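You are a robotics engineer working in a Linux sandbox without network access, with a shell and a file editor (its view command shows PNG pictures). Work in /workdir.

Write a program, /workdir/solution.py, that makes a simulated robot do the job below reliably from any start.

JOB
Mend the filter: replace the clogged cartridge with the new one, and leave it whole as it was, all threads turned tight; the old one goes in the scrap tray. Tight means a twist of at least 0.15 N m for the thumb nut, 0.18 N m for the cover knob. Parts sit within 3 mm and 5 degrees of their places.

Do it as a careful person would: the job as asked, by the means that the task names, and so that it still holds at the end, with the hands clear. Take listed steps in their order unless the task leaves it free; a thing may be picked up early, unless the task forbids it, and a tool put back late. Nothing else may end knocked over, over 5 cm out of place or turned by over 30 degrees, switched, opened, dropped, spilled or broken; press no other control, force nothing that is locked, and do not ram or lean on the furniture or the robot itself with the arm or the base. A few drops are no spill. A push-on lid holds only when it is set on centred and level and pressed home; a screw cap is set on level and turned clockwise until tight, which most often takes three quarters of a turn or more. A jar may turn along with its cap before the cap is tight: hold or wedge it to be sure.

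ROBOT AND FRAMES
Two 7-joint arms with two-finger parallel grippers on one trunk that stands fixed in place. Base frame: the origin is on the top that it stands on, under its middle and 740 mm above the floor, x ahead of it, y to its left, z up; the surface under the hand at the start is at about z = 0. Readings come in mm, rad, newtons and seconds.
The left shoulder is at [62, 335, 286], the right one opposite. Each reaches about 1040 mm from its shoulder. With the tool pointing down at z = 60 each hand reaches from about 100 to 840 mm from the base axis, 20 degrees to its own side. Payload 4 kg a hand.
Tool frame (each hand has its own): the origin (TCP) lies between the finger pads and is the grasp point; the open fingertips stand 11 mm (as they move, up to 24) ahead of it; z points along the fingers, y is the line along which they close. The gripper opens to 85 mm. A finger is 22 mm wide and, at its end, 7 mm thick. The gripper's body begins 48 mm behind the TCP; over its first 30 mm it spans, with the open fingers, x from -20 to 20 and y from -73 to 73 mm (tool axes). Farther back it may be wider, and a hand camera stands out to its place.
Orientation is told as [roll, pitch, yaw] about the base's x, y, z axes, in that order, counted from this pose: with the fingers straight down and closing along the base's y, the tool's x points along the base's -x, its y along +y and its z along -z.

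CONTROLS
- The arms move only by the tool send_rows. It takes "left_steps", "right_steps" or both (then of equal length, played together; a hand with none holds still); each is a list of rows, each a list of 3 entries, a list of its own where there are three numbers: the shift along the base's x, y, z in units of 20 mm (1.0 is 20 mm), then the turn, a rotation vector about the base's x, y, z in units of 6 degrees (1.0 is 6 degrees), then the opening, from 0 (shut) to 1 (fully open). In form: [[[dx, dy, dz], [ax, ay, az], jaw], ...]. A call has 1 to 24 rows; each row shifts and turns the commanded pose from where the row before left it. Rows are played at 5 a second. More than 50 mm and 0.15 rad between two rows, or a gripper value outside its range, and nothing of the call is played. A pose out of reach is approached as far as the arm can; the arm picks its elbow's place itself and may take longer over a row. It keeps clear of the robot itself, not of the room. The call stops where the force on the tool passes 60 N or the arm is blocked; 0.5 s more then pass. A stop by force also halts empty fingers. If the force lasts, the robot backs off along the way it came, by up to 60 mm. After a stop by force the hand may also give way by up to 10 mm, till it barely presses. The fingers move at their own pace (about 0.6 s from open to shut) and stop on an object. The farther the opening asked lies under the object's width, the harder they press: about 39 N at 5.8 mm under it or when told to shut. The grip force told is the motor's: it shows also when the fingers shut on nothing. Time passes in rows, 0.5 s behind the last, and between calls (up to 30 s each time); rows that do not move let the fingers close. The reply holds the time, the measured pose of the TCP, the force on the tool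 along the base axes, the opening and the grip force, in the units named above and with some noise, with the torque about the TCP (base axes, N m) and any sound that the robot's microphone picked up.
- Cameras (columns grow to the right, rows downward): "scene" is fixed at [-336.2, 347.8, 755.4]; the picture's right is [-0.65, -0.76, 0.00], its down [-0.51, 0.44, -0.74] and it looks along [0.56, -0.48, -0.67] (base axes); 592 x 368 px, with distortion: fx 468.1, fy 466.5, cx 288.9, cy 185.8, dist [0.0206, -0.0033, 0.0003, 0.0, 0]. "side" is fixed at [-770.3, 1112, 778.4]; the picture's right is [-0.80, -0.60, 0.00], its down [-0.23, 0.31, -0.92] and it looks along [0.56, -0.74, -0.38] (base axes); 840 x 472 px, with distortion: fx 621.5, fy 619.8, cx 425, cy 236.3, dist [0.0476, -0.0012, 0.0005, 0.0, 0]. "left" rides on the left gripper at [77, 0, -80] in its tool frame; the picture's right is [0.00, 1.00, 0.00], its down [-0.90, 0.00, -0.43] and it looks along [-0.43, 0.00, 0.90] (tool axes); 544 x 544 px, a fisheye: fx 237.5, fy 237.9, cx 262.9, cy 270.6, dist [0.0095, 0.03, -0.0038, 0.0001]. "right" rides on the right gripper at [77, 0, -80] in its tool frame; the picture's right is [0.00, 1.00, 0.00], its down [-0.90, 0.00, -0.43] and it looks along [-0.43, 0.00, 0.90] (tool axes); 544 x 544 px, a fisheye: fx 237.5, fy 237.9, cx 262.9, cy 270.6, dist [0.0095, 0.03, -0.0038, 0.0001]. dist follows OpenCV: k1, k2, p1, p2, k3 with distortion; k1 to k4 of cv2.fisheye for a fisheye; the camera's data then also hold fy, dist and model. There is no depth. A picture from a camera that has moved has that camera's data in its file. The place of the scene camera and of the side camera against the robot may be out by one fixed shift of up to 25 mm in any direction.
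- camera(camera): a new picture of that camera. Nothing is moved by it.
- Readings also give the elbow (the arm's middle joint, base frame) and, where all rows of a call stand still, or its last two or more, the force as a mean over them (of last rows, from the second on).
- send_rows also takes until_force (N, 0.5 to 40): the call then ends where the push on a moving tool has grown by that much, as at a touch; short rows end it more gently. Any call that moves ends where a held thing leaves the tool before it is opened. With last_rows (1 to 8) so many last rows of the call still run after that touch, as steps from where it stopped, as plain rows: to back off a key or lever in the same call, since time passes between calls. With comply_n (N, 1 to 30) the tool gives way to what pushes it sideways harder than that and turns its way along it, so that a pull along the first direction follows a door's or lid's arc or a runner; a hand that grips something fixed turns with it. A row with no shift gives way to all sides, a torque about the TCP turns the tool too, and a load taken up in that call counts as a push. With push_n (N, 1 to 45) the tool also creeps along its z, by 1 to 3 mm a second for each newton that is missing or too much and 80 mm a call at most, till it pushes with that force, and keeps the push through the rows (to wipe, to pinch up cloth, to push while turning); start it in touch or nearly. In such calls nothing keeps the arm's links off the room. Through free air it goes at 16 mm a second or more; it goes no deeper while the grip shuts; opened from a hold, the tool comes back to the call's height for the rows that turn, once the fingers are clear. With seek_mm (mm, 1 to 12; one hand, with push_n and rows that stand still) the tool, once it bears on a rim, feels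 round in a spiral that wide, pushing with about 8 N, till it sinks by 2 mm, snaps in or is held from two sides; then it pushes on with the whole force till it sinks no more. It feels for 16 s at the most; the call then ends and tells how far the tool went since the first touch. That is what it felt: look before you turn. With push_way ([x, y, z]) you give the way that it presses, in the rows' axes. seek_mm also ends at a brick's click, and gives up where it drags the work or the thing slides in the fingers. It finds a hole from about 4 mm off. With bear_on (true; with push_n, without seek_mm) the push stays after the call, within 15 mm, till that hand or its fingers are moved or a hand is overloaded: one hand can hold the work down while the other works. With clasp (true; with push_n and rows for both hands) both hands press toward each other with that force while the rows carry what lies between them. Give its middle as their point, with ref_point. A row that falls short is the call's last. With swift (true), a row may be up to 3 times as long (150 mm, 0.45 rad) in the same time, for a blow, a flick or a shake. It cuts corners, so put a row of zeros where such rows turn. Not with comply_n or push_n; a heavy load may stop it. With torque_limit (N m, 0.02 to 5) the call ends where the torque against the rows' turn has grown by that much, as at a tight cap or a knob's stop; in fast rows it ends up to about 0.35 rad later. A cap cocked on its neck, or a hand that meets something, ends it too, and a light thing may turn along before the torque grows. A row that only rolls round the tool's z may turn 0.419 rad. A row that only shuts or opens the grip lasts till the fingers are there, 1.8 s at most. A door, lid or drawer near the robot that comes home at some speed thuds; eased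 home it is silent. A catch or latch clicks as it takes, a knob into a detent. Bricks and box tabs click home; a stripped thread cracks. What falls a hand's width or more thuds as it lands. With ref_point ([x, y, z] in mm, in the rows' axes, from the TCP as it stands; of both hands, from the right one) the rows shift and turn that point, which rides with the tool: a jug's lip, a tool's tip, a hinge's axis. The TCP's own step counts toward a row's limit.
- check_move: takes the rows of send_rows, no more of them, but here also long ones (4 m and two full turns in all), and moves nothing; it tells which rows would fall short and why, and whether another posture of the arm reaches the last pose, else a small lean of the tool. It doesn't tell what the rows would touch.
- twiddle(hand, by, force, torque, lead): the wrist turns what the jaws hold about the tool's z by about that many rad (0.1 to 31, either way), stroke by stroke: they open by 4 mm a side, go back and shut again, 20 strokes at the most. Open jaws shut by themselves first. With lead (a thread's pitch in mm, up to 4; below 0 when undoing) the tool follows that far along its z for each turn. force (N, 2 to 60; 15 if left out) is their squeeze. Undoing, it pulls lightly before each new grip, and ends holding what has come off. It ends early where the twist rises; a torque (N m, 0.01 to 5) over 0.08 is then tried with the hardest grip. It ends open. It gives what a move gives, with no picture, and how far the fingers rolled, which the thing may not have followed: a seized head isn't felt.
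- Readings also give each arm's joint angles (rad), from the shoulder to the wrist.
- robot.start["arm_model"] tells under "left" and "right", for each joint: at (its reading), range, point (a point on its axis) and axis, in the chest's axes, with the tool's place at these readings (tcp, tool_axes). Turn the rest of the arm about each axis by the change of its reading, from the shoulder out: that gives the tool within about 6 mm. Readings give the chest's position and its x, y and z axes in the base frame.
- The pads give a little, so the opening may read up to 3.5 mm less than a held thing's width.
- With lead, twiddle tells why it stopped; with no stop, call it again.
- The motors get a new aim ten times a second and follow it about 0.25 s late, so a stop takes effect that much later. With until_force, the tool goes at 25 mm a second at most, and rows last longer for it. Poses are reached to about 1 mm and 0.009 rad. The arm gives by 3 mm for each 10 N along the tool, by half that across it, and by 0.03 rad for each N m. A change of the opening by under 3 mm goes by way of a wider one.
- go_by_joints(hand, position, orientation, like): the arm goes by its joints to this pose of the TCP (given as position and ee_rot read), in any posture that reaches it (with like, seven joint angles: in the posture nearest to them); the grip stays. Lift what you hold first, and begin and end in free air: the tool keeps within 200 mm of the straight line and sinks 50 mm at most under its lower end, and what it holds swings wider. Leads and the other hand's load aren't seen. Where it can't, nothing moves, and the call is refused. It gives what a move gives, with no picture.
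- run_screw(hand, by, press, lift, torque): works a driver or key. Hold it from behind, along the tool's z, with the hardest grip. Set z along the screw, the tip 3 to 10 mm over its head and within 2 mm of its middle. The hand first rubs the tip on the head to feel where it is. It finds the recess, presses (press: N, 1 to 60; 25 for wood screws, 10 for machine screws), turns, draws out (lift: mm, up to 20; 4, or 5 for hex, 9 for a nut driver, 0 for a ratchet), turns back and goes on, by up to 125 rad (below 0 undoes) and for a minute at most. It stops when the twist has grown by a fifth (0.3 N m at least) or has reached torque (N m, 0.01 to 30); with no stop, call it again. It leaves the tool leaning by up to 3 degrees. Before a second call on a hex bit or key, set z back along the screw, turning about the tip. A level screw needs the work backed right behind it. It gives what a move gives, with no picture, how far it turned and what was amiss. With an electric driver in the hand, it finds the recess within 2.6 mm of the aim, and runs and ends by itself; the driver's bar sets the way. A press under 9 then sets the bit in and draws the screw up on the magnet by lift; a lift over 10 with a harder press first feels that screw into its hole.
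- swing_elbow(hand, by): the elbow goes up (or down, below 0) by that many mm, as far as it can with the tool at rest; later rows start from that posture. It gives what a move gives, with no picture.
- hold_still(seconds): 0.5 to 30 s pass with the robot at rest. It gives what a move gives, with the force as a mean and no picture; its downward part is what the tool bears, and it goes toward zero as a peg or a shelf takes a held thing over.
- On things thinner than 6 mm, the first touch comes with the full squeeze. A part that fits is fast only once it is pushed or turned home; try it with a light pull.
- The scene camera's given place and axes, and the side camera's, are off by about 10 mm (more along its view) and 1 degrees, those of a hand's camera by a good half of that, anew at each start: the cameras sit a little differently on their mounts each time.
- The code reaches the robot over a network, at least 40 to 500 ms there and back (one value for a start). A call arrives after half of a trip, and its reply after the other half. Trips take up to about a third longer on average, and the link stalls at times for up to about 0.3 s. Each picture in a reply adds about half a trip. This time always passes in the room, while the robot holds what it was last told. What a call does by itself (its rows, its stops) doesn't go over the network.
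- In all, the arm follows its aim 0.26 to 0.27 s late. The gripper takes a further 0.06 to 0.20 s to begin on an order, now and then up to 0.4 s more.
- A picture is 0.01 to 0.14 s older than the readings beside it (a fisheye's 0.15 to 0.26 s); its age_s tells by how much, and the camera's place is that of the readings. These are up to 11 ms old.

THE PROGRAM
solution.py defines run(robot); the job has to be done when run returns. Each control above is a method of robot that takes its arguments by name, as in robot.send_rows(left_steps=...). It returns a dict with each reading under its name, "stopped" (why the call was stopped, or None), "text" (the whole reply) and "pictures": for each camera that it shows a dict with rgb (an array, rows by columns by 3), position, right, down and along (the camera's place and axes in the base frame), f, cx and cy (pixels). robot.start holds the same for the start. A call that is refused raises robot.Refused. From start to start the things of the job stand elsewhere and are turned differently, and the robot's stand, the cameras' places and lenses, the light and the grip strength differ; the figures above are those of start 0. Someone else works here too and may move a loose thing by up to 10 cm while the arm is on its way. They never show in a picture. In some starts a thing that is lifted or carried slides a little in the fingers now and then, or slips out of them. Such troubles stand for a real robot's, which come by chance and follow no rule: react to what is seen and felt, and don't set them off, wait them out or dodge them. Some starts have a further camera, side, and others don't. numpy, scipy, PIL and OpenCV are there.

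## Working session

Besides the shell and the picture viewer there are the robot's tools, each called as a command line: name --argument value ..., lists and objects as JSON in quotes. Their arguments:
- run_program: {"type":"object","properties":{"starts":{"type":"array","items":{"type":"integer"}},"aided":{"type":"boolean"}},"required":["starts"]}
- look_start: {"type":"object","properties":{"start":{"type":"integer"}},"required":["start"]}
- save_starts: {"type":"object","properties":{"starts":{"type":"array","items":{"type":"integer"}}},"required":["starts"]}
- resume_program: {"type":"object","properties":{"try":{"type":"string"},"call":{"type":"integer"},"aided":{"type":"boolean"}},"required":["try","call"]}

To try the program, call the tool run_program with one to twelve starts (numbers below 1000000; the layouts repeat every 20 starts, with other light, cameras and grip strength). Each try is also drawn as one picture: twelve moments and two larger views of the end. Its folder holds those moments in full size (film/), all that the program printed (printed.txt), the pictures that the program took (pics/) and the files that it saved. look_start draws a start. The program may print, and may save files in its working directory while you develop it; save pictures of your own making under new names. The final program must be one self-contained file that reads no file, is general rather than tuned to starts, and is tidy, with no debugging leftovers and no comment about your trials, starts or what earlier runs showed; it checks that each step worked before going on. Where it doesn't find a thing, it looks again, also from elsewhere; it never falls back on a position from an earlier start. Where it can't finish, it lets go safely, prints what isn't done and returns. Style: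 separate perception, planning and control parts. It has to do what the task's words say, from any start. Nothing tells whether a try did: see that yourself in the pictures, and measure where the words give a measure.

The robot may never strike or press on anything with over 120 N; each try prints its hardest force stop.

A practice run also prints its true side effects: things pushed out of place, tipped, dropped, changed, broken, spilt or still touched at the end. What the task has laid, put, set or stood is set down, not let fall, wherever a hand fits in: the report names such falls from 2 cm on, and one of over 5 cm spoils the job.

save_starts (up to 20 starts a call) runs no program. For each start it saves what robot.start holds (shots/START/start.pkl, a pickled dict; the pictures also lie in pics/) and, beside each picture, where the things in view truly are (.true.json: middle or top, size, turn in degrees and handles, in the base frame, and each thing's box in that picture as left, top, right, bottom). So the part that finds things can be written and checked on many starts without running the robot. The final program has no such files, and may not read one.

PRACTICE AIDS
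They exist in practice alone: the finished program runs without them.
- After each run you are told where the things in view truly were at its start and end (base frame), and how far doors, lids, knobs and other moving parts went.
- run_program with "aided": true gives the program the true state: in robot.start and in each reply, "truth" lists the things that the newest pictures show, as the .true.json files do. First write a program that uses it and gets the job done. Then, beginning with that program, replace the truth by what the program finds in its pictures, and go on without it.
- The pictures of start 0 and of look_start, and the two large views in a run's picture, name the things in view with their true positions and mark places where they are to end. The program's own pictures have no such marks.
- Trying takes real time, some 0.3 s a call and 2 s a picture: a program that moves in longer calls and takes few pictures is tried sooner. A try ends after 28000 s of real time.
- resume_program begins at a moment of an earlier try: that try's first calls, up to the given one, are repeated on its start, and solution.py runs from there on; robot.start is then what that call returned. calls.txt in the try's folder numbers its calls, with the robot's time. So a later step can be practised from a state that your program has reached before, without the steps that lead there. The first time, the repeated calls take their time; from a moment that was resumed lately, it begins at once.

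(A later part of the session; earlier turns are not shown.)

```bash
cd /workdir && cat src/d_control.py src/e_crew.py
```

```text
# ======================================================================================================
# Control
# ======================================================================================================

FULL_OPENING = 85.0
OUT_OF_REACH = 'out of reach'
POSE_ZERO = Rotation.from_euler('y', np.pi)


class Hand:
    """One arm. It keeps track of the pose that it was last sent to, since rows count from there."""

    def __init__(self, robot, side):
        self.robot, self.side, self.reply = robot, side, robot.start
        self.outward = 1 if side == 'left' else -1
        self.base = (np.array(robot.start['chest position']) + robot.start['arm_model'][side]['point'][0])[:2]
        self.lens = Lens()
        self.opening = min(FULL_OPENING, self.read('width'))
        self.held, self.grip_tilt, self.grip_width = None, 0.0, 0.0
        self.pose = pose_at(self.base, 0, bearing(self.base, self.read('position')))
        self.take_measured()

    def read(self, name):
        return np.array(self.reply[f'{self.side}_{name}'], float)

    def measured(self):
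        axes = Rotation.from_euler('xyz', self.read('ee_rot')) * POSE_ZERO
        across, along = axes.apply([[0, 1, 0], [0, 0, 1]])
        heading = self.pose[3] + wrapped(np.arctan2(across[0], -across[1]) - self.pose[3])
        return np.r_[self.read('position'), heading, np.arctan2(along[:2] @ unit(heading), -along[2])], axes

    def take_measured(self):
        self.pose, self.axes = self.measured()

    def assume(self, pose):
        self.pose, self.axes = np.array(pose), axes_of(pose)

    def rows_through(self, poses):
        rows, position, axes = [], self.pose[:3], self.axes
        for pose in poses:
            turn = (axes_of(pose) * axes.inv()).as_rotvec()
            rows.append([((pose[:3] - position) / 20).tolist(), (turn / np.radians(6)).tolist(),
                         float(self.opening / FULL_OPENING)])
            position, axes = pose[:3], axes_of(pose)
        return rows

    def can_pass(self, corners):
        """Whether the arm can follow these corners without meeting a joint's end or the robot itself."""
        for coarseness in (1, 1.5, 2.5, 4):
            poses = np.concatenate([sweep(a, b, self.base, 90 * coarseness, 0.55 * coarseness)
                                    for a, b in zip([self.pose, *corners], corners)])
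            if len(poses) <= 24:
                break
        try:
            reply = self.robot.check_move(**{f'{self.side}_steps': self.rows_through(poses)})
        except self.robot.Refused:
            return False
        return 'fall short' not in reply['text']

    def play(self, poses, **options):
        """Sends the arm through the poses, a row each. Returns why it stopped early, or None."""
        for first in range(0, len(poses), 24):
            batch = poses[first:first + 24]
            self.reply = self.robot.send_rows(**{f'{self.side}_steps': self.rows_through(batch)}, **options)
            self.assume(batch[-1])
            stopped = self.reply['stopped']
            if not stopped and OUT_OF_REACH in self.reply['text']:
                stopped = OUT_OF_REACH
            if stopped or 'push_n' in options:
                self.take_measured()
            if self.held and self.read('width') < self.grip_width - 6:
                part, self.held = self.held, None
                raise Lost(part, self.read('position'))
            if stopped:
                return stopped
        return None

    def move(self, goal, by_way_of=None, pause=0):
        """A move through free air, which has to arrive, or nearly so at the end of the arm's reach."""
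        for way in (by_way_of, None):
            path = [self.pose, *(sweep(self.pose, goal, self.base, 20, 0.1) if way is None else way)]
            stopped = self.play([*paced(path, 30 if self.held else 45, 0.14), *[goal] * pause])
            miss = np.linalg.norm(self.read('position') - goal[:3])
            if (miss < 8 and not stopped) or (miss < 20 and stopped == OUT_OF_REACH):
                return
            if stopped:
                break
            self.take_measured()
        raise Failure(f'the {self.side} hand did not get where it was sent ({stopped})')

    def rise_to(self, z):
        """Goes straight up, as far towards this height as the arm reaches."""
        self.play(sweep(self.pose, at_least(self.pose, z), self.base, 30, 0.14))

    def true_up(self):
        """Takes out what the measured pose is off from the wanted one, if that is more than the joints' play."""
        wanted = self.pose
        for play in (1.4, 2.0, 2.0):
            error = self.measured()[0] - wanted
            if np.linalg.norm(error[:3]) < play and np.linalg.norm(error[3:]) < 0.013 * play:
                return
            self.assume(wanted + 0.7 * error)
            self.play([wanted] * 2)

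    def feel(self, goal, force=4.0, pace=4.0):
        """Moves slowly in a line until something holds the hand back. Returns whether it did."""
        start, way = self.pose, goal - self.pose
        count = int(np.ceil(np.linalg.norm(way[:3]) / pace + np.linalg.norm(way[3:]) / 0.1))
        stopped = self.play(np.linspace(start, goal, count + 2)[1:], until_force=force)
        if stopped and 'as was asked' in stopped:
            self.assume(start + way * ((self.pose - start)[:3] @ way[:3]) / (way[:3] @ way[:3]))
        return stopped not in (None, OUT_OF_REACH)

    def seek(self):
        """Feels round for the hole while the held part bears on the stud."""
        self.play([self.pose] * 3, push_n=8, seek_mm=4)

    def roll(self, heading, pace=0.39, rise=0.0, **options):
        """Turns about the upright tool's axis. Returns why it stopped early, or None."""
        goal = pose_at(self.pose, self.pose[2] + rise, heading, self.pose[4])
        count = int(np.ceil(abs(heading - self.pose[3]) / pace))
        return self.play([self.pose, *np.linspace(self.pose, goal, count + 1)[1:]], **options)

    def set_jaws(self, opening):
        self.opening = float(np.clip(opening, 0, FULL_OPENING))
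        row = [[0, 0, 0], [0, 0, 0], self.opening / FULL_OPENING]
        self.reply = self.robot.send_rows(**{f'{self.side}_steps': [row]})

    def grip(self, part, endwise=False):
        """Shuts the jaws on a part. Returns whether something of its size is between them."""
        self.set_jaws(part.width - part.squeeze)
        self.grip_tilt, self.grip_width = self.pose[4], part.height if endwise else part.width
        self.held = part if -4 < self.read('width') - self.grip_width < 6 else None
        return self.held is not None

    def release(self, opening):
        self.held = None
        self.set_jaws(opening)

    def is_held_back(self):
        """Tries with a light pull whether the part in the jaws is fast."""
        return self.feel(raised(self.pose, 7), force=6, pace=1.5)

    def twist(self):
        """The clockwise torque that the hand puts on what it holds."""
        return float(self.read('torque')[2])

    def reposture(self, goal):
        """Goes by the joints to an untwisted pose, with the elbow straight over the line to the foot.
        Returns whether it got there."""
        spin = self.robot.start['arm_model'][self.side]['axis'][0][2]
        like = [spin * bearing(self.base, goal), -0.15, 0.0, 1.7, 0.0, 1.6, 0.0]
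        try:
            self.reply = self.robot.go_by_joints(
                hand=self.side, position=goal[:3].tolist(), like=[float(angle) for angle in like],
                orientation=(axes_of(goal) * POSE_ZERO.inv()).as_euler('xyz').tolist())
        except self.robot.Refused:
            return False
        self.pose = goal
        self.take_measured()
        return np.linalg.norm(self.pose[:3] - goal[:3]) < 10

    def picture(self):
        return self.robot.camera(camera=self.side)['pictures'][self.side]


# ======================================================================================================
# Handling: the two hands at the bench
# ======================================================================================================

SLIDE = 12.0        # how far a part may have slid in the fingers and still be fit to put on
TILTS = (0.0, -0.35, -0.7, 0.35, 0.7)
OVERVIEWS = ((-0.7, 0), (-1.1, 0.9), (-0.3, -0.9), (-0.7, 1.8), (-0.7, -1.8))


class Crew:
    """The worker is the hand that is better placed for the filter; the helper brings and takes what it
    can't reach. While one of them is in use, the other rests out of its way."""

    def __init__(self, robot):
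        self.hands = [Hand(robot, side) for side in ('left', 'right')]
        self.worker, self.helper = self.hands
        self.bench = Bench([hand.base for hand in self.hands])
        self.resting = set()

    # ---- getting about

    def go(self, hand, goal, then=()):
        """Takes a hand to a pose from which it can go on through further ones. Returns whether it could."""
        for path in clear_routes(self.bench, hand.base, hand.pose, goal, hand.opening, hand.held)[:8]:
            corners = path[np.unique(np.linspace(0, len(path) - 1, 6).round().astype(int))]
            if hand.can_pass([*corners, goal, *then]):
                if path[0, 2] > hand.pose[2] + 2:
                    hand.move(path[0])
                if path[-1, 2] > goal[2] + 2:
                    hand.move(path[-1], by_way_of=path)
                    hand.move(goal, pause=2)
                else:
                    hand.move(goal, by_way_of=[*path, goal], pause=2)
                return True
        return False

    def approach(self, hand, options, over):
        """Takes a hand over the first of these poses that it can get down to. Returns that pose, or None."""
        return next((pose for pose in options if self.go(hand, over(pose), then=[pose])), None)

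    def rest(self, hand):
        if hand in self.resting:
            return
        radius, way, z = (220, -0.35, 430) if hand is self.worker else (280, 1.2, 480)
        goal = polar_pose(hand.base, radius, way * hand.outward, z)
        arrived = self.go(hand, goal)
        if not arrived:
            hand.rise_to(330)
        if not (hand.reposture(goal) or arrived):
            raise Failure(f'the {hand.side} arm does not get out of the way')
        self.resting.add(hand)

    def partner(self, hand):
        return self.helper if hand is self.worker else self.worker

    def use(self, hand):
        self.rest(self.partner(hand))
        self.resting.discard(hand)

    def back_off(self, hand):
        """Gets a hand up from whatever it was at. What is fast on the stud stays there."""
        if hand in self.resting:
            return
        hand.take_measured()
        clear = at_least(hand.pose, OVER_STUD + COVER.grip)
        if hand.held and hand.held not in self.bench.stack:
            if not hand.feel(clear, force=10) or apart(hand.pose, self.bench.stud) > 15:
                return
            self.bench.lose(hand.held, hand.pose[:2])
        hand.release(max(hand.opening, hand.read('width') + 16, KNOB.width + 16))
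        hand.feel(clear, force=10)

    # ---- looking

    def look(self, hand):
        """Takes a picture, and follows up any loose part that it shows to be gone from its place."""
        picture = hand.picture()
        view = View(picture, hand.lens, self.bench.sample_points(picture['position']))
        for part, place in list(self.bench.loose.items()):
            if share_of(view, 'plain', place, part.radius, part.height) > 0.8:
                self.spot(view, part)
        return view

    def view_from(self, hand, poses):
        """A view from the first of these poses that the hand can get to, or None."""
        self.use(hand)
        heights = self.bench.height_maps()[1]
        arrived = any(is_clear(heights, [pose], hand.opening) and self.go(hand, pose) for pose in poses)
        return self.look(hand) if arrived else None

    def hand_for(self, place):
        return min(self.hands, key=lambda hand: abs(apart(hand.base, place) - 450) + 80 * (hand in self.resting))

    def spot(self, view, part):
        fix = spot_part(view, part, self.bench.loose[part], 150, partial(self.bench.is_free, part))
        if fix:
            self.bench.loose[part] = fix.place
        return fix

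    def survey(self):
        """Finds the filter, the new cartridge and the tray from high above, and then the filter exactly."""
        self.resting.clear()
        for hand in self.hands:
            hand.opening = FULL_OPENING
            hand.rise_to(400)
        for hand in sorted(self.hands, key=lambda hand: hand.outward * hand.pose[1]):
            if not hand.reposture(overview(hand.base, hand.outward, *OVERVIEWS[0])):
                raise Failure(f'the {hand.side} arm does not get into its working posture')
        views = []
        for way, twist in OVERVIEWS:
            for hand in self.hands:
                hand.move(overview(hand.base, hand.outward, way, twist), pause=2)
                views.append(self.look(hand))
            filter_likeness, stud = likely_places(views, filter_score, KNOB.seat + KNOB.height)[0]
            cartridge_likeness, place = likely_places(views, partial(part_score, part=NEW), NEW.height)[0]
            tray = find_tray(views)
            if tray and min(filter_likeness, cartridge_likeness) > 0.5:
                break
        if not tray or min(filter_likeness, cartridge_likeness) < 0.2:
            raise Failure('the filter, the new cartridge and the tray were not all found')
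        self.bench.stud, self.bench.tray, self.bench.loose[NEW] = stud, tray, place
        self.worker, self.helper = sorted(self.hands, key=lambda hand: abs(apart(hand.base, stud) - 480))
        self.bench.chart(views)
        self.study_knob(self.helper)
        if not any(self.study_knob(self.worker) < 1 for _ in range(3)):
            raise Failure('the knob could not be measured')
        self.bench.tray = find_tray(views) or tray
        self.bench.chart(views)

    def study_knob(self, hand):
        """Finds the filter's axis, and how the hand's camera sits on its mount, from views all round the knob.
        Returns by how much the views then still differ."""
        self.use(hand)
        top, place, views, fixes = KNOB.seat + KNOB.height, self.bench.stud, [], []
        for over, twist in ((110, 0), (70, 1.6), (38, 1.6), (38, 0), (38, -1.6), (80, -1.6), (60, 0)):
            if self.go(hand, pose_at(place, top + over, bearing(hand.base, place) + twist)):
                view = self.look(hand)
                fix = fit_part(view, KNOB, place, KNOB.seat, reach=14 if fixes else 24)
                if fix.sure:
                    views.append(view)
                    fixes.append(fix)
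                    place = np.mean([fix.place for fix in fixes], 0)
        if len(fixes) < 4:
            return np.inf
        self.bench.stud = hand.lens.calibrate([view.picture for view in views],
                                              [at_height(fix.place, top) for fix in fixes])
        places = [fit_part(view, KNOB, self.bench.stud, KNOB.seat, reach=3).place for view in views]
        return float(np.median(apart(places, self.bench.stud)))

    def locate(self, hand, part):
        """Looks for a part on the bench round where it was last seen. Returns a fix, or None."""
        for z, twists in ((120, (0, 0.8, -0.8)), (170, (1.6, -1.6, 0.8)), (170, (-1.6, -0.8, 0))):
            view = self.view_from(hand, vantages(hand.base, self.bench.loose[part], part.height + z, twists))
            fix = view and self.spot(view, part)
            if fix:
                return fix
        return None

    def locate_tray(self, hand):
        """Looks for the tray round where it was last seen."""
        for twists in ((0, 0.8, -0.8), (1.6, -1.6, 0.8), (-1.6, -0.8, 0)):
            last = self.bench.tray.centre
            short = last - 70 * unit(bearing(hand.base, last) + twists[0])
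            view = self.view_from(hand, vantages(hand.base, short, 190, twists))
            tray = view and find_tray([view])
            if tray:
                self.bench.tray = tray
                return view
        raise Failure('the scrap tray was not found again')

    # ---- taking and leaving

    def can_take(self, hand, part, place, foot=0.0, tilt=0.0, roomy=False):
        return next(grip_options(self.bench, hand.base, part, place, foot, tilt, roomy=roomy), None) is not None

    def has_room(self, part, place, pose):
        return has_room(self.bench.height_maps(aim=place)[-1], part, pose)

    def close_on(self, hand, part, pose, short=0.0, endwise=False):
        """Comes down on a part along the fingers, or at most so far short, and grips it. Returns whether it is held."""
        hand.move(backed_off(pose, 45))
        if not hand.feel(pose) or hand.pose[2] < pose[2] + short:
            hand.true_up()
            if hand.grip(part, endwise):
                return True
            hand.release(opening_for(part))
        hand.move(backed_off(pose, HOVER))
        return False

    def pick(self, hand, part, tilt=0.0, by_flats=True):
        """Takes a part up from the bench. Returns False if this hand can't get at it so."""
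        tried = []
        for _ in range(5):
            if not self.can_take(hand, part, self.bench.loose[part], tilt=tilt):
                return False
            self.use(hand)
            hand.opening = opening_for(part)
            fix = self.locate(hand, part)
            if not fix:
                break
            options = grip_options(self.bench, hand.base, part, fix.place, 0, tilt, fix.phase if by_flats else None)
            pose = self.approach(hand, filter(partial(is_untried, tried), options), partial(backed_off, by=HOVER))
            if pose is None:
                return False
            tried.append(pose)
            near = fit_part(self.look(hand), part, fix.place, 0, reach=8)
            grip = grip_pose(part, near.place, 0, on_flats(pose[3], part, near.phase if by_flats else None), tilt)
            if near.sure and self.has_room(part, fix.place, pose) and self.close_on(hand, part, grip):
                del self.bench.loose[part]
                hand.move(raised(hand.pose, GAP + 6))
                return True
        raise Lost(part, self.bench.loose[part])

    def pick_anyhow(self, part):
        """Takes a part up with any hand and tilt. Returns that hand, or None."""
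        return next((hand for tilt in TILTS for hand in self.hands if self.pick(hand, part, tilt, False)), None)

    def make_room(self, part):
        """Moves another part away that stands close by this one. Returns whether it did."""
        loose = self.bench.loose
        neighbours = [other for other in loose if other is not part and apart(loose[other], loose[part]) < 80]
        hand = next(filter(None, map(self.pick_anyhow, neighbours)), None)
        if hand:
            self.put_down(hand)
        return hand is not None

    def lower(self, hand, pose):
        """Lowers the held part till it stands and lets go. Returns False if it met something too soon."""
        part, over = hand.held, hand.pose
        highest = pose[2] + FINGERTIP + part.height - part.grip
        too_soon = over[2] > highest + 5 and hand.feel(at_least(pose, highest))
        if too_soon or not hand.feel(pose_at(pose, max(pose[2] - 25, 15), *pose[3:]), pace=2):
            hand.move(over)
            return False
        hand.release(hand.grip_width + 16)
        hand.move(backed_off(hand.pose, HOVER), pause=2)
        return True

    def put_down(self, hand, taker=None, tilt=0.0):
        """Stands the held part on a free spot where the taker, or else the same hand, can take it with this tilt."""
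        part, taker = hand.held, taker or hand
        for spot in self.bench.free_spots(part, [easy_reach(hand.base, hand.grip_tilt), easy_reach(taker.base, tilt)]):
            if not self.can_take(taker, part, spot, tilt=tilt, roomy=True):
                continue
            pose = self.approach(hand, grip_options(self.bench, hand.base, part, spot, 0, hand.grip_tilt),
                                 lambda pose: raised(pose, GAP + 6))
            if pose is not None and self.lower(hand, pose):
                self.bench.loose[part] = spot
                if not self.spot(self.look(hand), part):
                    raise Lost(part, spot)
                return
        raise Failure(f'there is no free spot for the {part.name}')

    def fetch(self, part, hand, tilt=0.0):
        """Gets a part into a hand with this tilt, if need be by way of a better spot. Returns whether it did."""
        if hand.held and abs(hand.grip_tilt - tilt) < 0.05:
            return True
        for _ in range(4):
            for holder in self.hands:
                if holder.held:
                    self.put_down(holder, hand, tilt)
            if self.pick(hand, part, tilt):
                return True
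            if not (self.pick_anyhow(part) or self.make_room(part)):
                break
        return False

    def put_in_tray(self, hand):
        """Stands the held part in the middle of the tray. Returns False if this hand can't get there so."""
        part, tilt = hand.held, hand.grip_tilt
        for _ in range(4):
            if not self.can_take(hand, part, self.bench.tray.centre, TRAY_FLOOR, tilt):
                return False
            centre = self.bench.tray.centre
            pose = self.approach(hand, grip_options(self.bench, hand.base, part, centre, TRAY_FLOOR, tilt),
                                 lambda pose: raised(pose, TRAY_HEIGHT + GAP))
            if pose is None:
                return False
            if share_of(self.look(hand), 'red', centre, 36, TRAY_FLOOR) > 0.8 and self.lower(hand, pose):
                if not lies_in_tray(self.look(hand), part, self.bench.tray):
                    raise Lost(part, centre)
                return True
            self.locate_tray(hand)
        raise Failure(f'the {part.name} could not be set down in the tray')

    def scrap(self, part):
        """Gets a part that a hand holds, or that stands on the bench, into the tray."""
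        for tilt in TILTS:
            for hand in sorted((self.worker, self.helper), key=lambda hand: not hand.held):
                if (self.can_take(hand, part, self.bench.tray.centre, TRAY_FLOOR, tilt)
                        and self.fetch(part, hand, tilt) and self.put_in_tray(hand)):
                    return
        raise Failure('the scrap tray is out of reach')

    def is_scrapped(self, part):
        """Looks whether a part lies in the tray."""
        view = self.locate_tray(self.hand_for(self.bench.tray.centre))
        return lies_in_tray(view, part, self.bench.tray)


class Rescue:
    """Finds a part that has got away, and stands it up if it has fallen over."""

    def __init__(self, crew, part):
        self.crew, self.bench, self.part = crew, crew.bench, part
        self.tried = []

    def do(self, place, flip=False):
        """Returns whether the part was found. With flip, it is turned over although it seems to stand upright."""
        for _ in range(7):
            posture = next(filter(None, map(self.examine, self.guesses(place))), None)
            if not posture:
                return False
            self.bench.loose[self.part] = posture.centre[:2]
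            if not posture.lean and not flip:
                return True
            self.bench.fallen.add(self.part)
            flip &= not self.stand_up(posture._replace(lean=posture.lean or np.pi))
            place = self.bench.loose.pop(self.part)
        raise Failure(f'the {self.part.name} does not stay upright')

    def guesses(self, place):
        """Where something like the part shows from over its last place, and then from high over the bench."""
        def score(view):
            return patch_score(view, self.part, self.bench.hidden(view.position, self.part.height / 2)) * likely

        likely = (self.bench.is_free(self.part, GRID) & (distance_to(~self.bench.strange) < 25)
                  & (self.bench.tray.depth(GRID) < 0)) * (1 - 0.5 * ramp(apart(GRID, place), 50, 300))
        nearest, views, given = self.crew.hand_for(place), [], []
        tours = [[(nearest, vantages(nearest.base, place, 240))],
                 *([(hand, [overview(hand.base, hand.outward, *angles)]) for angles in OVERVIEWS[:3]]
                   for hand in sorted(self.crew.hands, key=lambda hand: hand is not nearest))]
        for tour in tours:
            views += filter(None, (self.crew.view_from(hand, poses) for hand, poses in tour))
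            for likeness, guess in likely_places(views, score, self.part.height / 2) if views else ():
                if likeness > 0.1 and all(apart(guess, other) > 20 for other in given):
                    given.append(guess)
                    yield guess

    def examine(self, place):
        """Looks at a place from three sides. Returns how the part lies there, or None."""
        hand, views = self.crew.hand_for(place), []
        hand.opening = FULL_OPENING
        for twists in ((1.9, 1.3, 0.7), (0, 0.5, -0.5), (-1.9, -1.3, -0.7)):
            beyond = place + 40 * unit(bearing(hand.base, place) + twists[0])
            views.append(self.crew.view_from(hand, vantages(hand.base, beyond, self.part.height + 95, twists)))
        posture = any(views) and fit_posture(list(filter(None, views)), self.part, place)
        return posture if posture and posture.match > 0.4 and self.bench.is_free(self.part, posture.centre) else None

    def stand_up(self, posture):
        """Takes the part up as it lies and turns it upright in the open. Returns whether it got so far."""
        crew, part = self.crew, self.part
        room = {hand: len(list(turning_options(self.bench, hand.base, part))) for hand in crew.hands}
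        grips = [(cost + 5 / (1 + room[hand]) + 0.3 * (hand in crew.resting), hand, pose) for hand in crew.hands
                 for cost, pose in fallen_grip_options(self.bench, hand.base, part, posture)
                 if is_untried(self.tried, pose)]
        for _, hand, pose in sorted(grips, key=lambda grip: grip[0])[:16]:
            crew.use(hand)
            hand.opening = opening_for(part)
            if crew.go(hand, backed_off(pose, HOVER), then=[pose]):
                if crew.close_on(hand, part, pose, short=10, endwise=is_endwise(posture, pose)):
                    return self.carry_into_the_open(hand, posture)
                self.tried.append(pose)
                return False
        if not crew.make_room(part):
            raise GiveUp(f'the {part.name} lies where no hand gets at it')
        return False

    def carry_into_the_open(self, hand, posture):
        """Takes the part just gripped to where it can be turned over, or else to where it can be gripped better."""
        part, offset = self.part, hand.axes.inv().apply(posture.centre - hand.pose[:3])
        upright = hand.pose[4] + np.copysign(posture.lean, np.cos(posture.way - hand.pose[3]))
        endwise = is_endwise(posture, hand.pose)
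        del self.bench.loose[part]
        hand.move(backed_off(hand.pose, 45))
        for spot, heading, swing in islice(turning_options(self.bench, hand.base, part), 0 if endwise else 16):
            if self.crew.go(hand, pose_at(spot, 80, heading), then=swing):
                self.turn_over(hand, spot, offset, upright)
                return True
        self.crew.put_down(hand, taker=hand if endwise else self.crew.partner(hand))
        return False

    def turn_over(self, hand, spot, offset, upright):
        """Sets the held part down, and tips it on by quarter turns with a new grip for each. The offset is its middle
        in the tool's axes, and upright is the tilt that would stand it up with the present grip."""
        part, heading = self.part, hand.pose[3]
        quarters = round((upright - np.mean(SWING)) / QUARTER)
        first, last = SWING if quarters > 0 else SWING[::-1]
        tilt = upright - quarters * QUARTER
        for left in range(abs(quarters), -1, -1):
            centre = at_height(spot, part.radius if left % 2 else part.height / 2)
            pose = holding_pose(centre, offset, heading, tilt)
            hand.move(raised(pose, 28), pause=2)
            hand.feel(raised(pose, -10), pace=2)
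            hand.release(part.width + 12)
            if left:
                hand.move(raised(hand.pose, 5))
                hand.move(cradle_pose(centre, heading, first), pause=2)
                if not hand.grip(part):
                    raise Lost(part, spot)
                offset, tilt = hand.axes.inv().apply(centre - hand.pose[:3]), last
                hand.move(raised(hand.pose, 28))
        self.bench.loose[part] = spot
        hand.move(backed_off(hand.pose, 45))
        hand.move(pose_at(spot, part.height + 100, heading))
```

```bash
cd /workdir && cat src/f_job.py src/dev.py src/x3.py
```

```text
# ======================================================================================================
# The job
# ======================================================================================================

TURN = 2 * np.pi
MOST_TURNS = 12
TRIES = 8


class Filter:
    """The work of one hand at the stud."""

    def __init__(self, crew, hand):
        self.crew, self.bench, self.hand = crew, crew.bench, hand

    def pose(self, part, foot, heading):
        return grip_pose(part, self.bench.stud, foot, heading)

    def gets_over(self, part):
        """Brings the hand over the stud, at the height that clears it with this part. Returns whether it could."""
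        self.crew.use(self.hand)
        self.hand.opening = self.hand.opening if self.hand.held else opening_for(part)
        options = grip_options(self.bench, self.hand.base, part, self.bench.stud, part.seat)
        return self.crew.approach(self.hand, options, lambda pose: at_least(pose, OVER_STUD + part.grip)) is not None

    def come_over(self, part):
        if not self.gets_over(part):
            raise Failure('the filter is out of reach')

    def look(self, part):
        self.come_over(part)
        return self.crew.look(self.hand)

    def search(self, part):
        """Looks whether a missing part is on the stud, and notes how high."""
        view = self.look(part)
        for foot in (self.bench.thread_top[part], *np.arange(part.seat, STUD_TIP, 4)):
            if is_on_stud(view, part, self.bench.stud, foot):
                self.bench.stack[part] = foot
                return True
        return False

    def feel_for(self, part):
        """Feels for a missing part that may hang askew on the stud, and lays it aside. Returns whether it was there."""
        crew, hand = self.crew, self.hand
        crew.use(hand)
        for pose in islice(grip_options(self.bench, hand.base, part, self.bench.stud, part.seat + 8), 0, 9, 3):
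            hand.opening = FULL_OPENING
            if crew.go(hand, at_least(pose, OVER_STUD + part.grip), then=[pose]) and crew.close_on(hand, part, pose):
                self.lift_off(part)
                crew.put_down(hand)
                return True
        return False

    def plan_strokes(self, part, phase, screwing_on):
        """Picks the headings (low, high) to turn between, and brings the hand over the stud at the first one."""
        self.crew.use(self.hand)
        for strokes in stroke_options(self.bench, self.hand.base, part, phase):
            first, last = strokes[::-1] if screwing_on else strokes
            then = [self.pose(part, *stage) for stage in ((part.seat, first), (part.seat, last), (OVER_STUD, last))]
            if self.crew.go(self.hand, self.pose(part, OVER_STUD, first), then):
                return strokes
        raise Failure(f'the wrist has no room to turn the {part.name}')

    def regrip(self, part, heading):
        """Lets go of a part on its thread, winds the wrist to a heading and grips it again."""
        hand, pose = self.hand, self.pose(part, self.bench.stack[part], heading)
        hand.release(part.width + 16)
        if hand.roll(heading) or hand.play([pose] * 2):
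            raise Failure('the wrist could not be wound back')
        hand.true_up()
        if not hand.grip(part):
            raise Lost(part, self.bench.stud)

    def take_off(self, part):
        """Takes the top part off the stud."""
        hand, foot = self.hand, self.bench.stack[part]
        fix = fit_part(self.look(part), part, self.bench.stud, foot, reach=5)
        if part.pitch:
            low, high = self.plan_strokes(part, fix.phase, screwing_on=False)
        if not self.crew.close_on(hand, part, self.pose(part, foot, hand.pose[3])):
            raise Lost(part, self.bench.stud)
        if part.pitch:
            self.unscrew(part, low, high)
        self.lift_off(part)
        del self.bench.stack[part]

    def lift_off(self, part):
        if self.hand.feel(at_least(self.hand.pose, OVER_STUD + part.grip), force=10):
            raise Failure(f'the {part.name} does not come off')

    def unscrew(self, part, low, high):
        """Turns the held part back till a light pull lifts it, and notes how high its thread goes."""
        hand, stack, rise = self.hand, self.bench.stack, part.pitch * (high - low) / TURN
        if stack[part] > part.seat and not hand.is_held_back():
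            return
        while stack[part] < part.seat + MOST_TURNS * part.pitch:
            if hand.roll(high, rise=rise, torque_limit=1.0):
                break
            if not hand.is_held_back():
                return
            stack[part] += rise
            self.bench.thread_top[part] = max(self.bench.thread_top[part], stack[part])
            self.regrip(part, low)
        raise Failure(f'the {part.name} does not come undone')

    def slide_on(self, part, foot):
        """Lowers the held part over the stud till its foot bears at about this height."""
        hand = self.hand
        home = self.pose(part, foot, hand.pose[3])
        over = self.pose(part, OVER_STUD, hand.pose[3])

        def bears_over(force):
            if not hand.feel(raised(hand.pose, home[2] - SLIDE - hand.pose[2]), force, pace=2):
                raise Misfit(f'the {part.name} does not come to bear on the filter')
            return hand.pose[2] - home[2]

        for _ in range(2):
            hand.true_up()
            if bears_over(4) < 3 or bears_over(6) < 3:
                return
            hand.seek()
            if hand.pose[2] < home[2] + 3 or bears_over(6) < 0.8 * SLIDE:
                return
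            self.lift_off(part)
            hand.move(over, pause=2)
        raise Failure(f'the {part.name} does not go over the stud')

    def feel_foot(self, part):
        """The height of the top part's foot, by a touch of the fingertips on either side of the stud."""
        hand = self.hand
        seated = pose_at(self.bench.stud, part.seat + part.height + FINGERTIP, hand.pose[3])
        hand.move(raised(seated, 24))
        hand.set_jaws(20)
        hand.feel(raised(seated, -5), pace=2)
        foot = part.seat + hand.pose[2] - seated[2]
        hand.move(raised(seated, 24))
        return foot

    def set_on(self, part):
        """Puts a held part that has no thread on its seat."""
        self.come_over(part)
        self.slide_on(part, part.seat)
        self.bench.stack[part] = part.seat
        self.hand.release(part.width + 16)
        foot = self.feel_foot(part)
        if abs(foot - part.seat) > 3:
            self.bench.stack[part] = max(foot, part.seat)
            raise Failure(f'the {part.name} does not sit in its place')

    def screw_on(self, part):
        """Screws the held part on till it is tight."""
        hand, (low, high) = self.hand, self.plan_strokes(part, None, screwing_on=True)
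        for _ in range(3):
            self.slide_on(part, self.bench.thread_top[part] + 0.3 * part.pitch)
            hand.roll(low, push_n=4)
            if hand.is_held_back():
                break
            self.lift_off(part)
            hand.move(self.pose(part, OVER_STUD, high), pause=2)
        else:
            raise Misfit(f'the thread of the {part.name} does not catch')
        self.screw_down(part, low, high)
        self.bench.stack[part] = part.seat
        hand.release(part.width + 16)
        hand.move(at_least(hand.pose, TOWER + 40))
        if not is_on_stud(self.look(part), part, self.bench.stud, part.seat):
            raise Lost(part, self.bench.stud)

    def screw_down(self, part, low, high):
        """Turns quickly nearly as far as the part was undone, and slowly from there till it is tight."""
        hand, snug = self.hand, False
        left = (self.bench.thread_top[part] - part.seat) / part.pitch * TURN - (high - low)
        while left > -3 * TURN:
            start = on_flats(high, part, hand.pose[3])
            self.bench.stack[part] = part.seat + part.pitch * max(0.0, left) / TURN
            self.regrip(part, start)
            if snug and self.tighten(part):
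                if left > TURN:
                    raise Failure(f'the {part.name} jams on its thread')
                return
            quick = min(left - 0.4 * TURN, hand.pose[3] - low)
            snug = quick > 0.4 and hand.roll(hand.pose[3] - quick, rise=-part.pitch * quick / TURN, torque_limit=0.2)
            if not snug and hand.pose[3] > low + 0.1:
                snug = hand.roll(low, pace=0.07, torque_limit=0.12) or hand.twist() > 0.12
            left -= start - hand.pose[3]
        raise Failure(f'the {part.name} does not get tight')

    def tighten(self, part):
        """Turns on in small steps till three readings show twice the twist that is asked for, or the fingers
        slide. Returns whether the part is tight."""
        twists = [0.0] * 3
        for step in range(30):
            self.hand.roll(self.hand.pose[3] - 0.04)
            twists = sorted([*twists, self.hand.twist()])[1:]
            if twists[0] > 2 * part.twist or (step > 8 and twists[0] < 0.07):
                break
        return twists[0] > 1.3 * part.twist


class Job:
    """The steps in their order. Each can be taken up again from whatever state a mishap has left."""

    def __init__(self, robot):
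        self.troubles = (Failure, robot.Refused)
        self.crew = Crew(robot)
        self.bench = self.crew.bench
        self.steps = [('find the things', self.crew.survey),
                      *((f'take off the {part.name}', partial(self.lay_aside, part)) for part in (KNOB, COVER, NUT)),
                      (f'scrap the {OLD.name}', partial(self.scrap, OLD)),
                      *((f'put on the {part.name}', partial(self.fit, part)) for part in (NEW, NUT, COVER, KNOB))]

    @property
    def filter(self):
        return Filter(self.crew, self.crew.worker)

    def lay_aside(self, part):
        if part in self.bench.stack:
            self.filter.take_off(part)
            self.crew.put_down(self.crew.worker)

    def scrap(self, part):
        """The helper takes the part off the stud itself if only that hand reaches the tray upright."""
        crew, tray = self.crew, self.bench.tray.centre
        if part in self.bench.stack:
            suits_helper = (crew.can_take(crew.helper, part, tray, TRAY_FLOOR)
                            and not crew.can_take(crew.worker, part, tray, TRAY_FLOOR))
            hand = crew.helper if suits_helper else crew.worker
            crew.locate_tray(hand)
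            work = Filter(crew, hand)
            (work if work.gets_over(part) else self.filter).take_off(part)
        if part in self.bench.loose or any(hand.held for hand in crew.hands):
            crew.scrap(part)

    def fit(self, part):
        if part in self.bench.stack:
            self.filter.take_off(part)
        if not self.crew.fetch(part, self.crew.worker):
            raise Failure(f'the {part.name} is out of reach')
        (self.filter.screw_on if part.pitch else self.filter.set_on)(part)

    def find(self, part, place, flip):
        """Looks for a missing part wherever it may have got to. Returns whether it was found."""
        return (apart(place, self.bench.stud) < 60 and self.filter.search(part)
                or part is OLD and self.bench.tray.depth(place) > -60 and self.crew.is_scrapped(part)
                or Rescue(self.crew, part).do(place, flip)
                or self.filter.feel_for(part))

    def empty_hands(self):
        """Backs off and stands a held part on the bench, where it is to be looked over and gripped anew."""
        for hand in self.crew.hands:
            self.crew.back_off(hand)
            part = hand.held
            if part:
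                self.crew.put_down(hand)
                self.bench.missing[part] = self.bench.loose[part]

    def recover(self, trouble):
        """Only its thread tells which way up the nut is, so it is turned over if that fails after a fall."""
        self.empty_hands()
        for part, place in list(self.bench.missing.items()):
            flip = isinstance(trouble, Misfit) and part is NUT and part in self.bench.fallen
            if not self.find(part, self.bench.loose.pop(part, place), flip):
                raise GiveUp(f'the {part.name} is nowhere to be found')
            del self.bench.missing[part]

    def attempt(self, step, mend=True):
        """Does a step, and again after a mishap. Returns the last trouble if it can't be done."""
        trouble = None
        for _ in range(TRIES):
            try:
                if trouble and mend:
                    self.recover(trouble)
                return step()
            except self.troubles as mishap:
                trouble = mishap
                if isinstance(mishap, Lost):
                    self.bench.lose(mishap.part, mishap.place)
                if isinstance(mishap, GiveUp):
                    break
        return trouble

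    def withdraw(self):
        self.empty_hands()
        for hand in self.crew.hands:
            self.crew.rest(hand)

    def let_go(self):
        """The last resort: lowers what a hand holds till it bears on something, and leaves it there."""
        for hand in self.crew.hands:
            if hand.held:
                hand.feel(pose_at(hand.pose, 15, *hand.pose[3:]))
                hand.release(FULL_OPENING)
                hand.rise_to(300)

    def do(self):
        for number, (_, step) in enumerate(self.steps):
            trouble = self.attempt(step)
            if trouble:
                print(f'Stopped, since {trouble}. Not done: {", ".join(name for name, _ in self.steps[number:])}.')
                break
        if self.bench.stud is not None and self.attempt(self.withdraw, mend=False):
            self.attempt(self.let_go, mend=False)


def run(robot):
    Job(robot).do()
import pickle as _pk, time as _tm, traceback as _tb, inspect as _ins
np.set_printoptions(precision=2, suppress=True, linewidth=200)
_LOG = []
_NAMES = {'cover knob': 'K', 'filter cover': 'C', 'thumb nut': 'N', 'clogged cartridge': 'O', 'new cartridge': 'W', 'vac scrap': 'T'}
_KEY = {'cover knob': 'K', 'cover': 'C', 'thumb nut': 'N', 'clogged cartridge': 'O', 'new cartridge': 'W'}
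_TRUTH = {}
def _log(*a):
    with open('log.txt', 'a') as f: f.write(' '.join(str(x) for x in a) + '\n')
def _f(v, n=1): return ','.join(('%.' + str(n) + 'f') % x for x in v)
class _Robot:
    def __init__(s, robot):
        s._r = robot; s.start = robot.start; s.Refused = robot.Refused; s.n = 0; s.pics = 0; s.clock = 0
    def __getattr__(s, name):
        def call(**k):
            s.n += 1
            who = [f.function for f in _ins.stack(0)[1:6] if f.function not in ('play', '<genexpr>', '<lambda>', 'wrap')][:2]
            try: r = getattr(s._r, name)(**k)
            except Exception as e:
                _log(' ', s.n, name, 'REFUSED', str(e)[:300]); raise
            side = k.get('hand') or k.get('camera') or next((x[:-6] for x in k if x.endswith('_steps')), None) or s.side
            s.side = side
            if name == 'camera':
                _TRUTH.clear(); out = []
                for t in r.get('truth') or []:
                    if t['name'] in _NAMES:
                        _TRUTH[_NAMES[t['name']]] = t
                        out.append('%s%s' % (_NAMES[t['name']], _f(t.get('centre', t.get('top')), 0)) + ('/t%d' % t['tilt'] if t.get('tilt') else '') + ('/y%d' % t['yaw'] if t['name'] in ('cover knob', 'vac scrap', 'thumb nut') else ''))
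                s.pics += 1
                P = dict(r['pictures'][side]); P['truth'] = r.get('truth'); P['mount'] = next(h.lens.mount for h in _CREW[0].hands if h.side == side)
                _pk.dump(P, open('p%03d.pkl' % s.n, 'wb'))
                _log(' ', s.n, 'PIC', side, ' '.join(out))
            elif name == 'check_move':
                if 'fall short' in r['text']: _log(' ', s.n, 'check NO', r['text'][:200].replace('\n', ' '))
            else:
                s.clock = r['clock']
                o = {a: b for a, b in k.items() if not a.endswith('_steps') and a not in ('hand', 'like', 'position', 'orientation')}
                rows = next((len(b) for a, b in k.items() if a.endswith('_steps')), '')
                extra = [l for l in r['text'].split('\n') if not l.startswith(('left', 'right', 'chest', 'clock', 'stopped'))]
                _log(' ', s.n, 't%.0f' % r['clock'], side[0].upper(), '<'.join(who), rows, *('%s=%s' % x for x in o.items()), 'p', _f(r[side + '_position']), 'r', _f(r[side + '_ee_rot'], 3),
                     'F', _f(r.get(side + '_mean force', r[side + '_wrist_force'])), 'Tz', r[side + '_torque'][2], 'w', r[side + '_width'], 'q', _f(r[side + '_joint angles']) + ',' + _f(r[side + '_elbow'], 0),
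                     ('STOP ' + r['stopped'][11:75]) if r['stopped'] else '', ' | '.join(extra)[:200])
            return r
        return call
_CREW = []
def _trace(cls, *names):
    for name in names:
        def make(f, name):
            def wrap(self, *a, **k):
                if isinstance(self, Crew) and not _CREW: _CREW.append(self)
                _log('#', name, *[getattr(x, 'name', None) or getattr(x, 'side', None) or x for x in a], k and {a: getattr(b, 'side', b) for a, b in k.items()} or '')
                r = f(self, *a, **k)
                if r is not None and not hasattr(r, 'picture'): _log('#', name, '->', r)
                if name in ('study_knob', 'survey'): _log('#  stud', self.bench.stud, 'worker', self.worker.side, [h.lens.mount * [1, 1, 1, 57, 57, 57] for h in self.hands], self.bench.tray, self.bench.loose.values())
                if name == 'locate_tray': _log('#  tray', self.bench.tray)
                return r
            return wrap
        if hasattr(cls, name): setattr(cls, name, make(getattr(cls, name), name))
_trace(Crew, 'survey', 'study_knob', 'locate_tray', 'pick', 'put_down', 'fetch', 'put_in_tray', 'scrap', 'is_scrapped', 'make_room')
_trace(Rescue, 'do', 'examine', 'stand_up', 'turn_over', 'carry_into_the_open')
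_trace(Job, 'recover', 'find')
_TROUBLES = []
_ROBOT = []
def _noted(self, *a):
    Exception.__init__(self, *a); _TROUBLES.append('%d:%s' % (_ROBOT[0].n, a[0])); _log('# !!! TROUBLE', a[0])
Failure.__init__ = _noted
_trace(Filter, 'take_off', 'set_on', 'screw_on', 'feel_foot', 'slide_on', 'plan_strokes', 'tighten', 'screw_down', 'search', 'feel_for')
_fit_part = fit_part
def fit_part(view, part, guess, foot, reach=10):
    fix = _fit_part(view, part, guess, foot, reach)
    t = _TRUTH.get(_KEY[part.name])
    _log('   fit', part.name, 'foot %.1f' % foot, 'at', _f(fix.place), 'guess-off', _f(fix.place - np.asarray(guess)[:2]), 'ph %.0f e %.2f c %.2f' % (np.degrees(fix.phase) % 60, fix.edges, fix.colour), '' if fix.sure else 'UNSURE',
         ('err ' + _f(fix.place - t['centre'][:2]) + ' truefoot %d' % t['foot_top_z'][0]) if t else '')
    return fix
_run = run
def run(robot):
    r = _Robot(robot); _ROBOT.append(r); t = _tm.process_time()
    try:
        _run(r)
        print('returned at t=%.0f calls=%d pics=%d cpu=%.0f' % (r.clock, r.n, r.pics, _tm.process_time() - t), *_TROUBLES[:6], sep='; ')
    except Exception as e:
        _log(_tb.format_exc())
        print('EXC t=%.0f call %d' % (r.clock, r.n), repr(e)[:200], *_TROUBLES[:6], sep='; ')
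        for _ in range(1): r.hold_still(seconds=1); r.camera(camera=r.side)
def _run(robot):
    rng = np.random.default_rng(int(abs(robot.start['left_position'][0]) * 10 + np.asarray(robot.start['pictures']['left']['rgb']).sum()))
    job = Job(robot); drops = []
    plain = robot.__getattr__('send_rows')
    def send_rows(**k):
        key = next(x for x in k if x.endswith('_steps')); rows = k[key]
        hand = next(h for h in job.crew.hands if h.side == key[:-6])
        path = np.linalg.norm(np.array([r[0] for r in rows]), axis=1)
        free = hand.held and hand.held not in job.bench.stack and len(k) == 1 and path.sum() > 0.5
        if free and len(drops) < 4 and drops.count(hand.held) < 2 and rng.random() < 0.035 * (path > 0).sum():
            n = rng.integers((path > 0).sum())
            drops.append(hand.held); _log('# DROP', hand.held.name)
            out = rows[:n] + [[r[0], r[1], (hand.held.width + 10) / 85] for r in rows[n:n + 3]]
            plain(**{key: out}); plain(**{key: [[[0, 0, 0], [0, 0, 0], out[-1][2]]] * 3})
            r = dict(plain(**{key: [[[0, 0, 0], [0, 0, 0], rows[0][2]]]})); r['stopped'] = 'dropped'
            return r
        return plain(**k)
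    robot.send_rows = send_rows
    job.do()
```

```bash
cd /workdir && ls runs/029_start108 | head -50; grep -n "" runs/029_start108/log.txt | sed -n '/TROUBLE/=' | head; python3 lv.py 029_start108 195 235 a | cut -c1-260 | head -90
```

```text
calls.txt
film
film.png
log.txt
p006.pkl
p008.pkl
p014.pkl
p017.pkl
p021.pkl
p024.pkl
p027.pkl
p031.pkl
p034.pkl
p047.pkl
p050.pkl
p054.pkl
p057.pkl
p060.pkl
p064.pkl
p067.pkl
p071.pkl
p1131.pkl
p1134.pkl
p1137.pkl
p1140.pkl
p1323.pkl
p1326.pkl
p1329.pkl
p1332.pkl
p148.pkl
p151.pkl
p1515.pkl
p1518.pkl
p1521.pkl
p1524.pkl
p154.pkl
p157.pkl
p160.pkl
p228.pkl
p231.pkl
p234.pkl
p237.pkl
p240.pkl
p251.pkl
p255.pkl
p332.pkl
p335.pkl
p338.pkl
p341.pkl
p344.pkl
168
254
367
408
605
809
1013
1217
1421
1625
195 check NO left hand would fall short: row 1, 2, 3, 4, 5, 6, 7, 8, 9, 10, 11, 12, 13 (row 1: joint 6 at its end (1 is at the shoulder); short by 16.0 mm and 0.0 rad; another posture of the
196 check NO left hand would fall short: row 1, 2, 3, 4, 5, 6, 7, 8, 9, 10, 11, 12 (row 1: joint 6 at its end (1 is at the shoulder); short by 16.0 mm and 0.0 rad; another posture of the arm
197 check NO left hand would fall short: row 1, 2, 3, 4, 5, 6, 7, 8, 9, 10, 11, 12 (row 1: joint 6 at its end (1 is at the shoulder); short by 16.0 mm and 0.0 rad; another posture of the arm
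198 check NO left hand would fall short: row 1, 2, 3, 4, 5, 6, 7, 8, 9, 10, 11, 12 (row 1: joint 6 at its end (1 is at the shoulder); short by 16.0 mm and 0.0 rad; another posture of the arm
199 check NO left hand would fall short: row 1, 2, 3, 4, 5, 6, 7, 8, 9, 10, 11, 12 (row 1: joint 6 at its end (1 is at the shoulder); short by 16.0 mm and 0.0 rad; another posture of the arm
200 check NO left hand would fall short: row 1, 2, 3, 4, 5, 6, 7, 8, 9, 10, 11, 12 (row 1: joint 6 at its end (1 is at the shoulder); short by 16.0 mm and 0.0 rad; another posture of the arm
201 check NO left hand would fall short: row 1, 2, 3, 4, 5, 6, 7, 8, 9, 10, 11, 12 (row 1: joint 6 at its end (1 is at the shoulder); short by 16.0 mm and 0.0 rad; another posture of the arm
202 check NO left hand would fall short: row 1, 2, 3, 4, 5, 6, 7, 8, 9, 10, 11, 12 (row 1: joint 6 at its end (1 is at the shoulder); short by 16.0 mm and 0.0 rad; another posture of the arm
203 check NO left hand would fall short: row 1, 2, 3, 4, 5, 6, 7, 8, 9, 10, 11, 12 (row 1: joint 6 at its end (1 is at the shoulder); short by 16.0 mm and 0.0 rad; another posture of the arm
204 check NO left hand would fall short: row 1, 2, 3, 4, 5, 6, 7, 8, 9, 10, 11, 12 (row 1: joint 6 at its end (1 is at the shoulder); short by 16.0 mm and 0.0 rad; another posture of the arm
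205 check NO left hand would fall short: row 1, 2, 3, 4, 5, 6, 7, 8, 9, 10, 11, 12, 13, 14, 15, 16 (row 1: joint 6 at its end (1 is at the shoulder); short by 16.0 mm and 0.0 rad; another po
206 check NO left hand would fall short: row 1, 2, 3, 4, 5, 6, 7, 8, 9, 10, 11, 12, 13, 14, 15, 16 (row 1: joint 6 at its end (1 is at the shoulder); short by 16.0 mm and 0.0 rad; another po
207 check NO left hand would fall short: row 1, 2, 3, 4, 5, 6, 7, 8, 9, 10, 11, 12, 13, 14, 15, 16, 17, 18 (row 1: joint 6 at its end (1 is at the shoulder); short by 16.0 mm and 0.0 rad; an
208 check NO left hand would fall short: row 1, 2, 3, 4, 5, 6, 7, 8, 9, 10, 11, 12, 13, 14, 15, 16, 17, 18, 19 (row 1: joint 6 at its end (1 is at the shoulder); short by 16.0 mm and 0.0 rad
209 t291 L send_rows<rise_to 1 p 161.0,591.0,480.0 y-1.944 F 0.6,-0.8,-0.2 Tz 0.01 w 53.2
210 t292 L reposture<rest  p 161.1,591.0,480.0 y-1.944 F 1.2,0.7,1.3 Tz 0.01 w 53.2
212 t298 R send_rows<move 24 p 296.6,60.9,82.6 y0.422 F -0.1,0.6,-1.2 Tz 0.02 w 53.1
213 t299 R send_rows<move 3 p 289.7,76.7,82.4 y0.555 F 0.1,0.1,0.3 Tz 0.0 w 53.1
214 t300 R send_rows<move 1 p 278.3,66.5,64.1 y0.555 F -0.8,0.1,-0.5 Tz -0.01 w 53.1
215 t303 R send_rows<feel 13 uf=4.0 p 257.3,56.1,28.7 y0.555 F 0.6,-0.6,0.3 Tz -0.01 w 53.1 STOP13 force on
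216 t304 R send_rows<true_up 2 p 255.9,55.1,30.1 y0.562 F 1.2,0.9,0.8 Tz -0.03 w 53.1
217 t305 R send_rows<set_jaws 1 p 256.4,54.0,30.1 y0.562 F 0.1,0.3,0.2 Tz 0.01 w 29.6
# carry_into_the_open right Posture(centre=array([250. ,  50.5,  11. ]), way=np.float64(0.0), lean=3.141592653589793, match=0.7628287153494459)
218 t306 R send_rows<move 2 p 278.9,69.4,67.3 y0.564 F -0.1,-0.8,-0.7 Tz 0.01 w 29.6
# DROP KNOB
220 t313 R send_rows<move 23 p 305.0,44.3,66.0 y-2.529 F -0.1,0.0,0.0 Tz 0.03 w 39.2
221 t314 R send_rows<move 3 p 304.6,44.4,66.0 y-2.525 F -0.2,0.2,0.1 Tz 0.02 w 39.2
222 t315 R send_rows<move 1 p 304.6,44.3,66.0 y-2.525 F -0.1,-0.0,0.2 Tz 0.02 w 0.0
# !!! TROUBLE the KNOB was lost
# recover the KNOB was lost
223 t316 R send_rows<set_jaws 1 p 304.6,44.3,66.0 y-2.525 F -0.2,-0.0,0.2 Tz -0.04 w 45.6
224 t322 R send_rows<feel 24 uf=10 p 305.7,43.5,157.6 y-2.525 F 0.5,-0.6,-1.3 Tz -0.01 w 45.6
225 t324 R send_rows<feel 6 uf=10 p 304.5,44.4,180.0 y-2.525 F 0.3,-0.2,0.0 Tz 0.0 w 45.6
# find KNOB [304.6  44.3] False
# do [304.6  44.3] False
227 t326 R send_rows<move 6 p 304.9,42.8,237.1 y-2.154 F -0.3,-0.2,1.1 Tz -0.03 w 45.6
228 PIC right W32,-86,16 C190,30,67 N190,30,80/y-90 K301,56,11/y13 O190,30,58 T251,268,4/y-95
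# examine [304.  60.]
230 t331 R send_rows<move 19 p 265.6,66.7,116.0 y-0.145 F -0.2,-0.4,-0.5 Tz 0.0 w 85.1
231 PIC right W32,-86,16 C190,30,67 N190,30,80/y-90 K301,56,11/y13 O190,30,58 T251,268,4/y-95
233 t336 R send_rows<move 17 p 326.1,92.9,115.1 y-2.135 F 0.2,0.4,0.0 Tz 0.01 w 85.1
234 PIC right W32,-86,16 C190,30,67 N190,30,80/y-90 K301,56,11/y13 O190,30,58 T251,268,4/y-95
```

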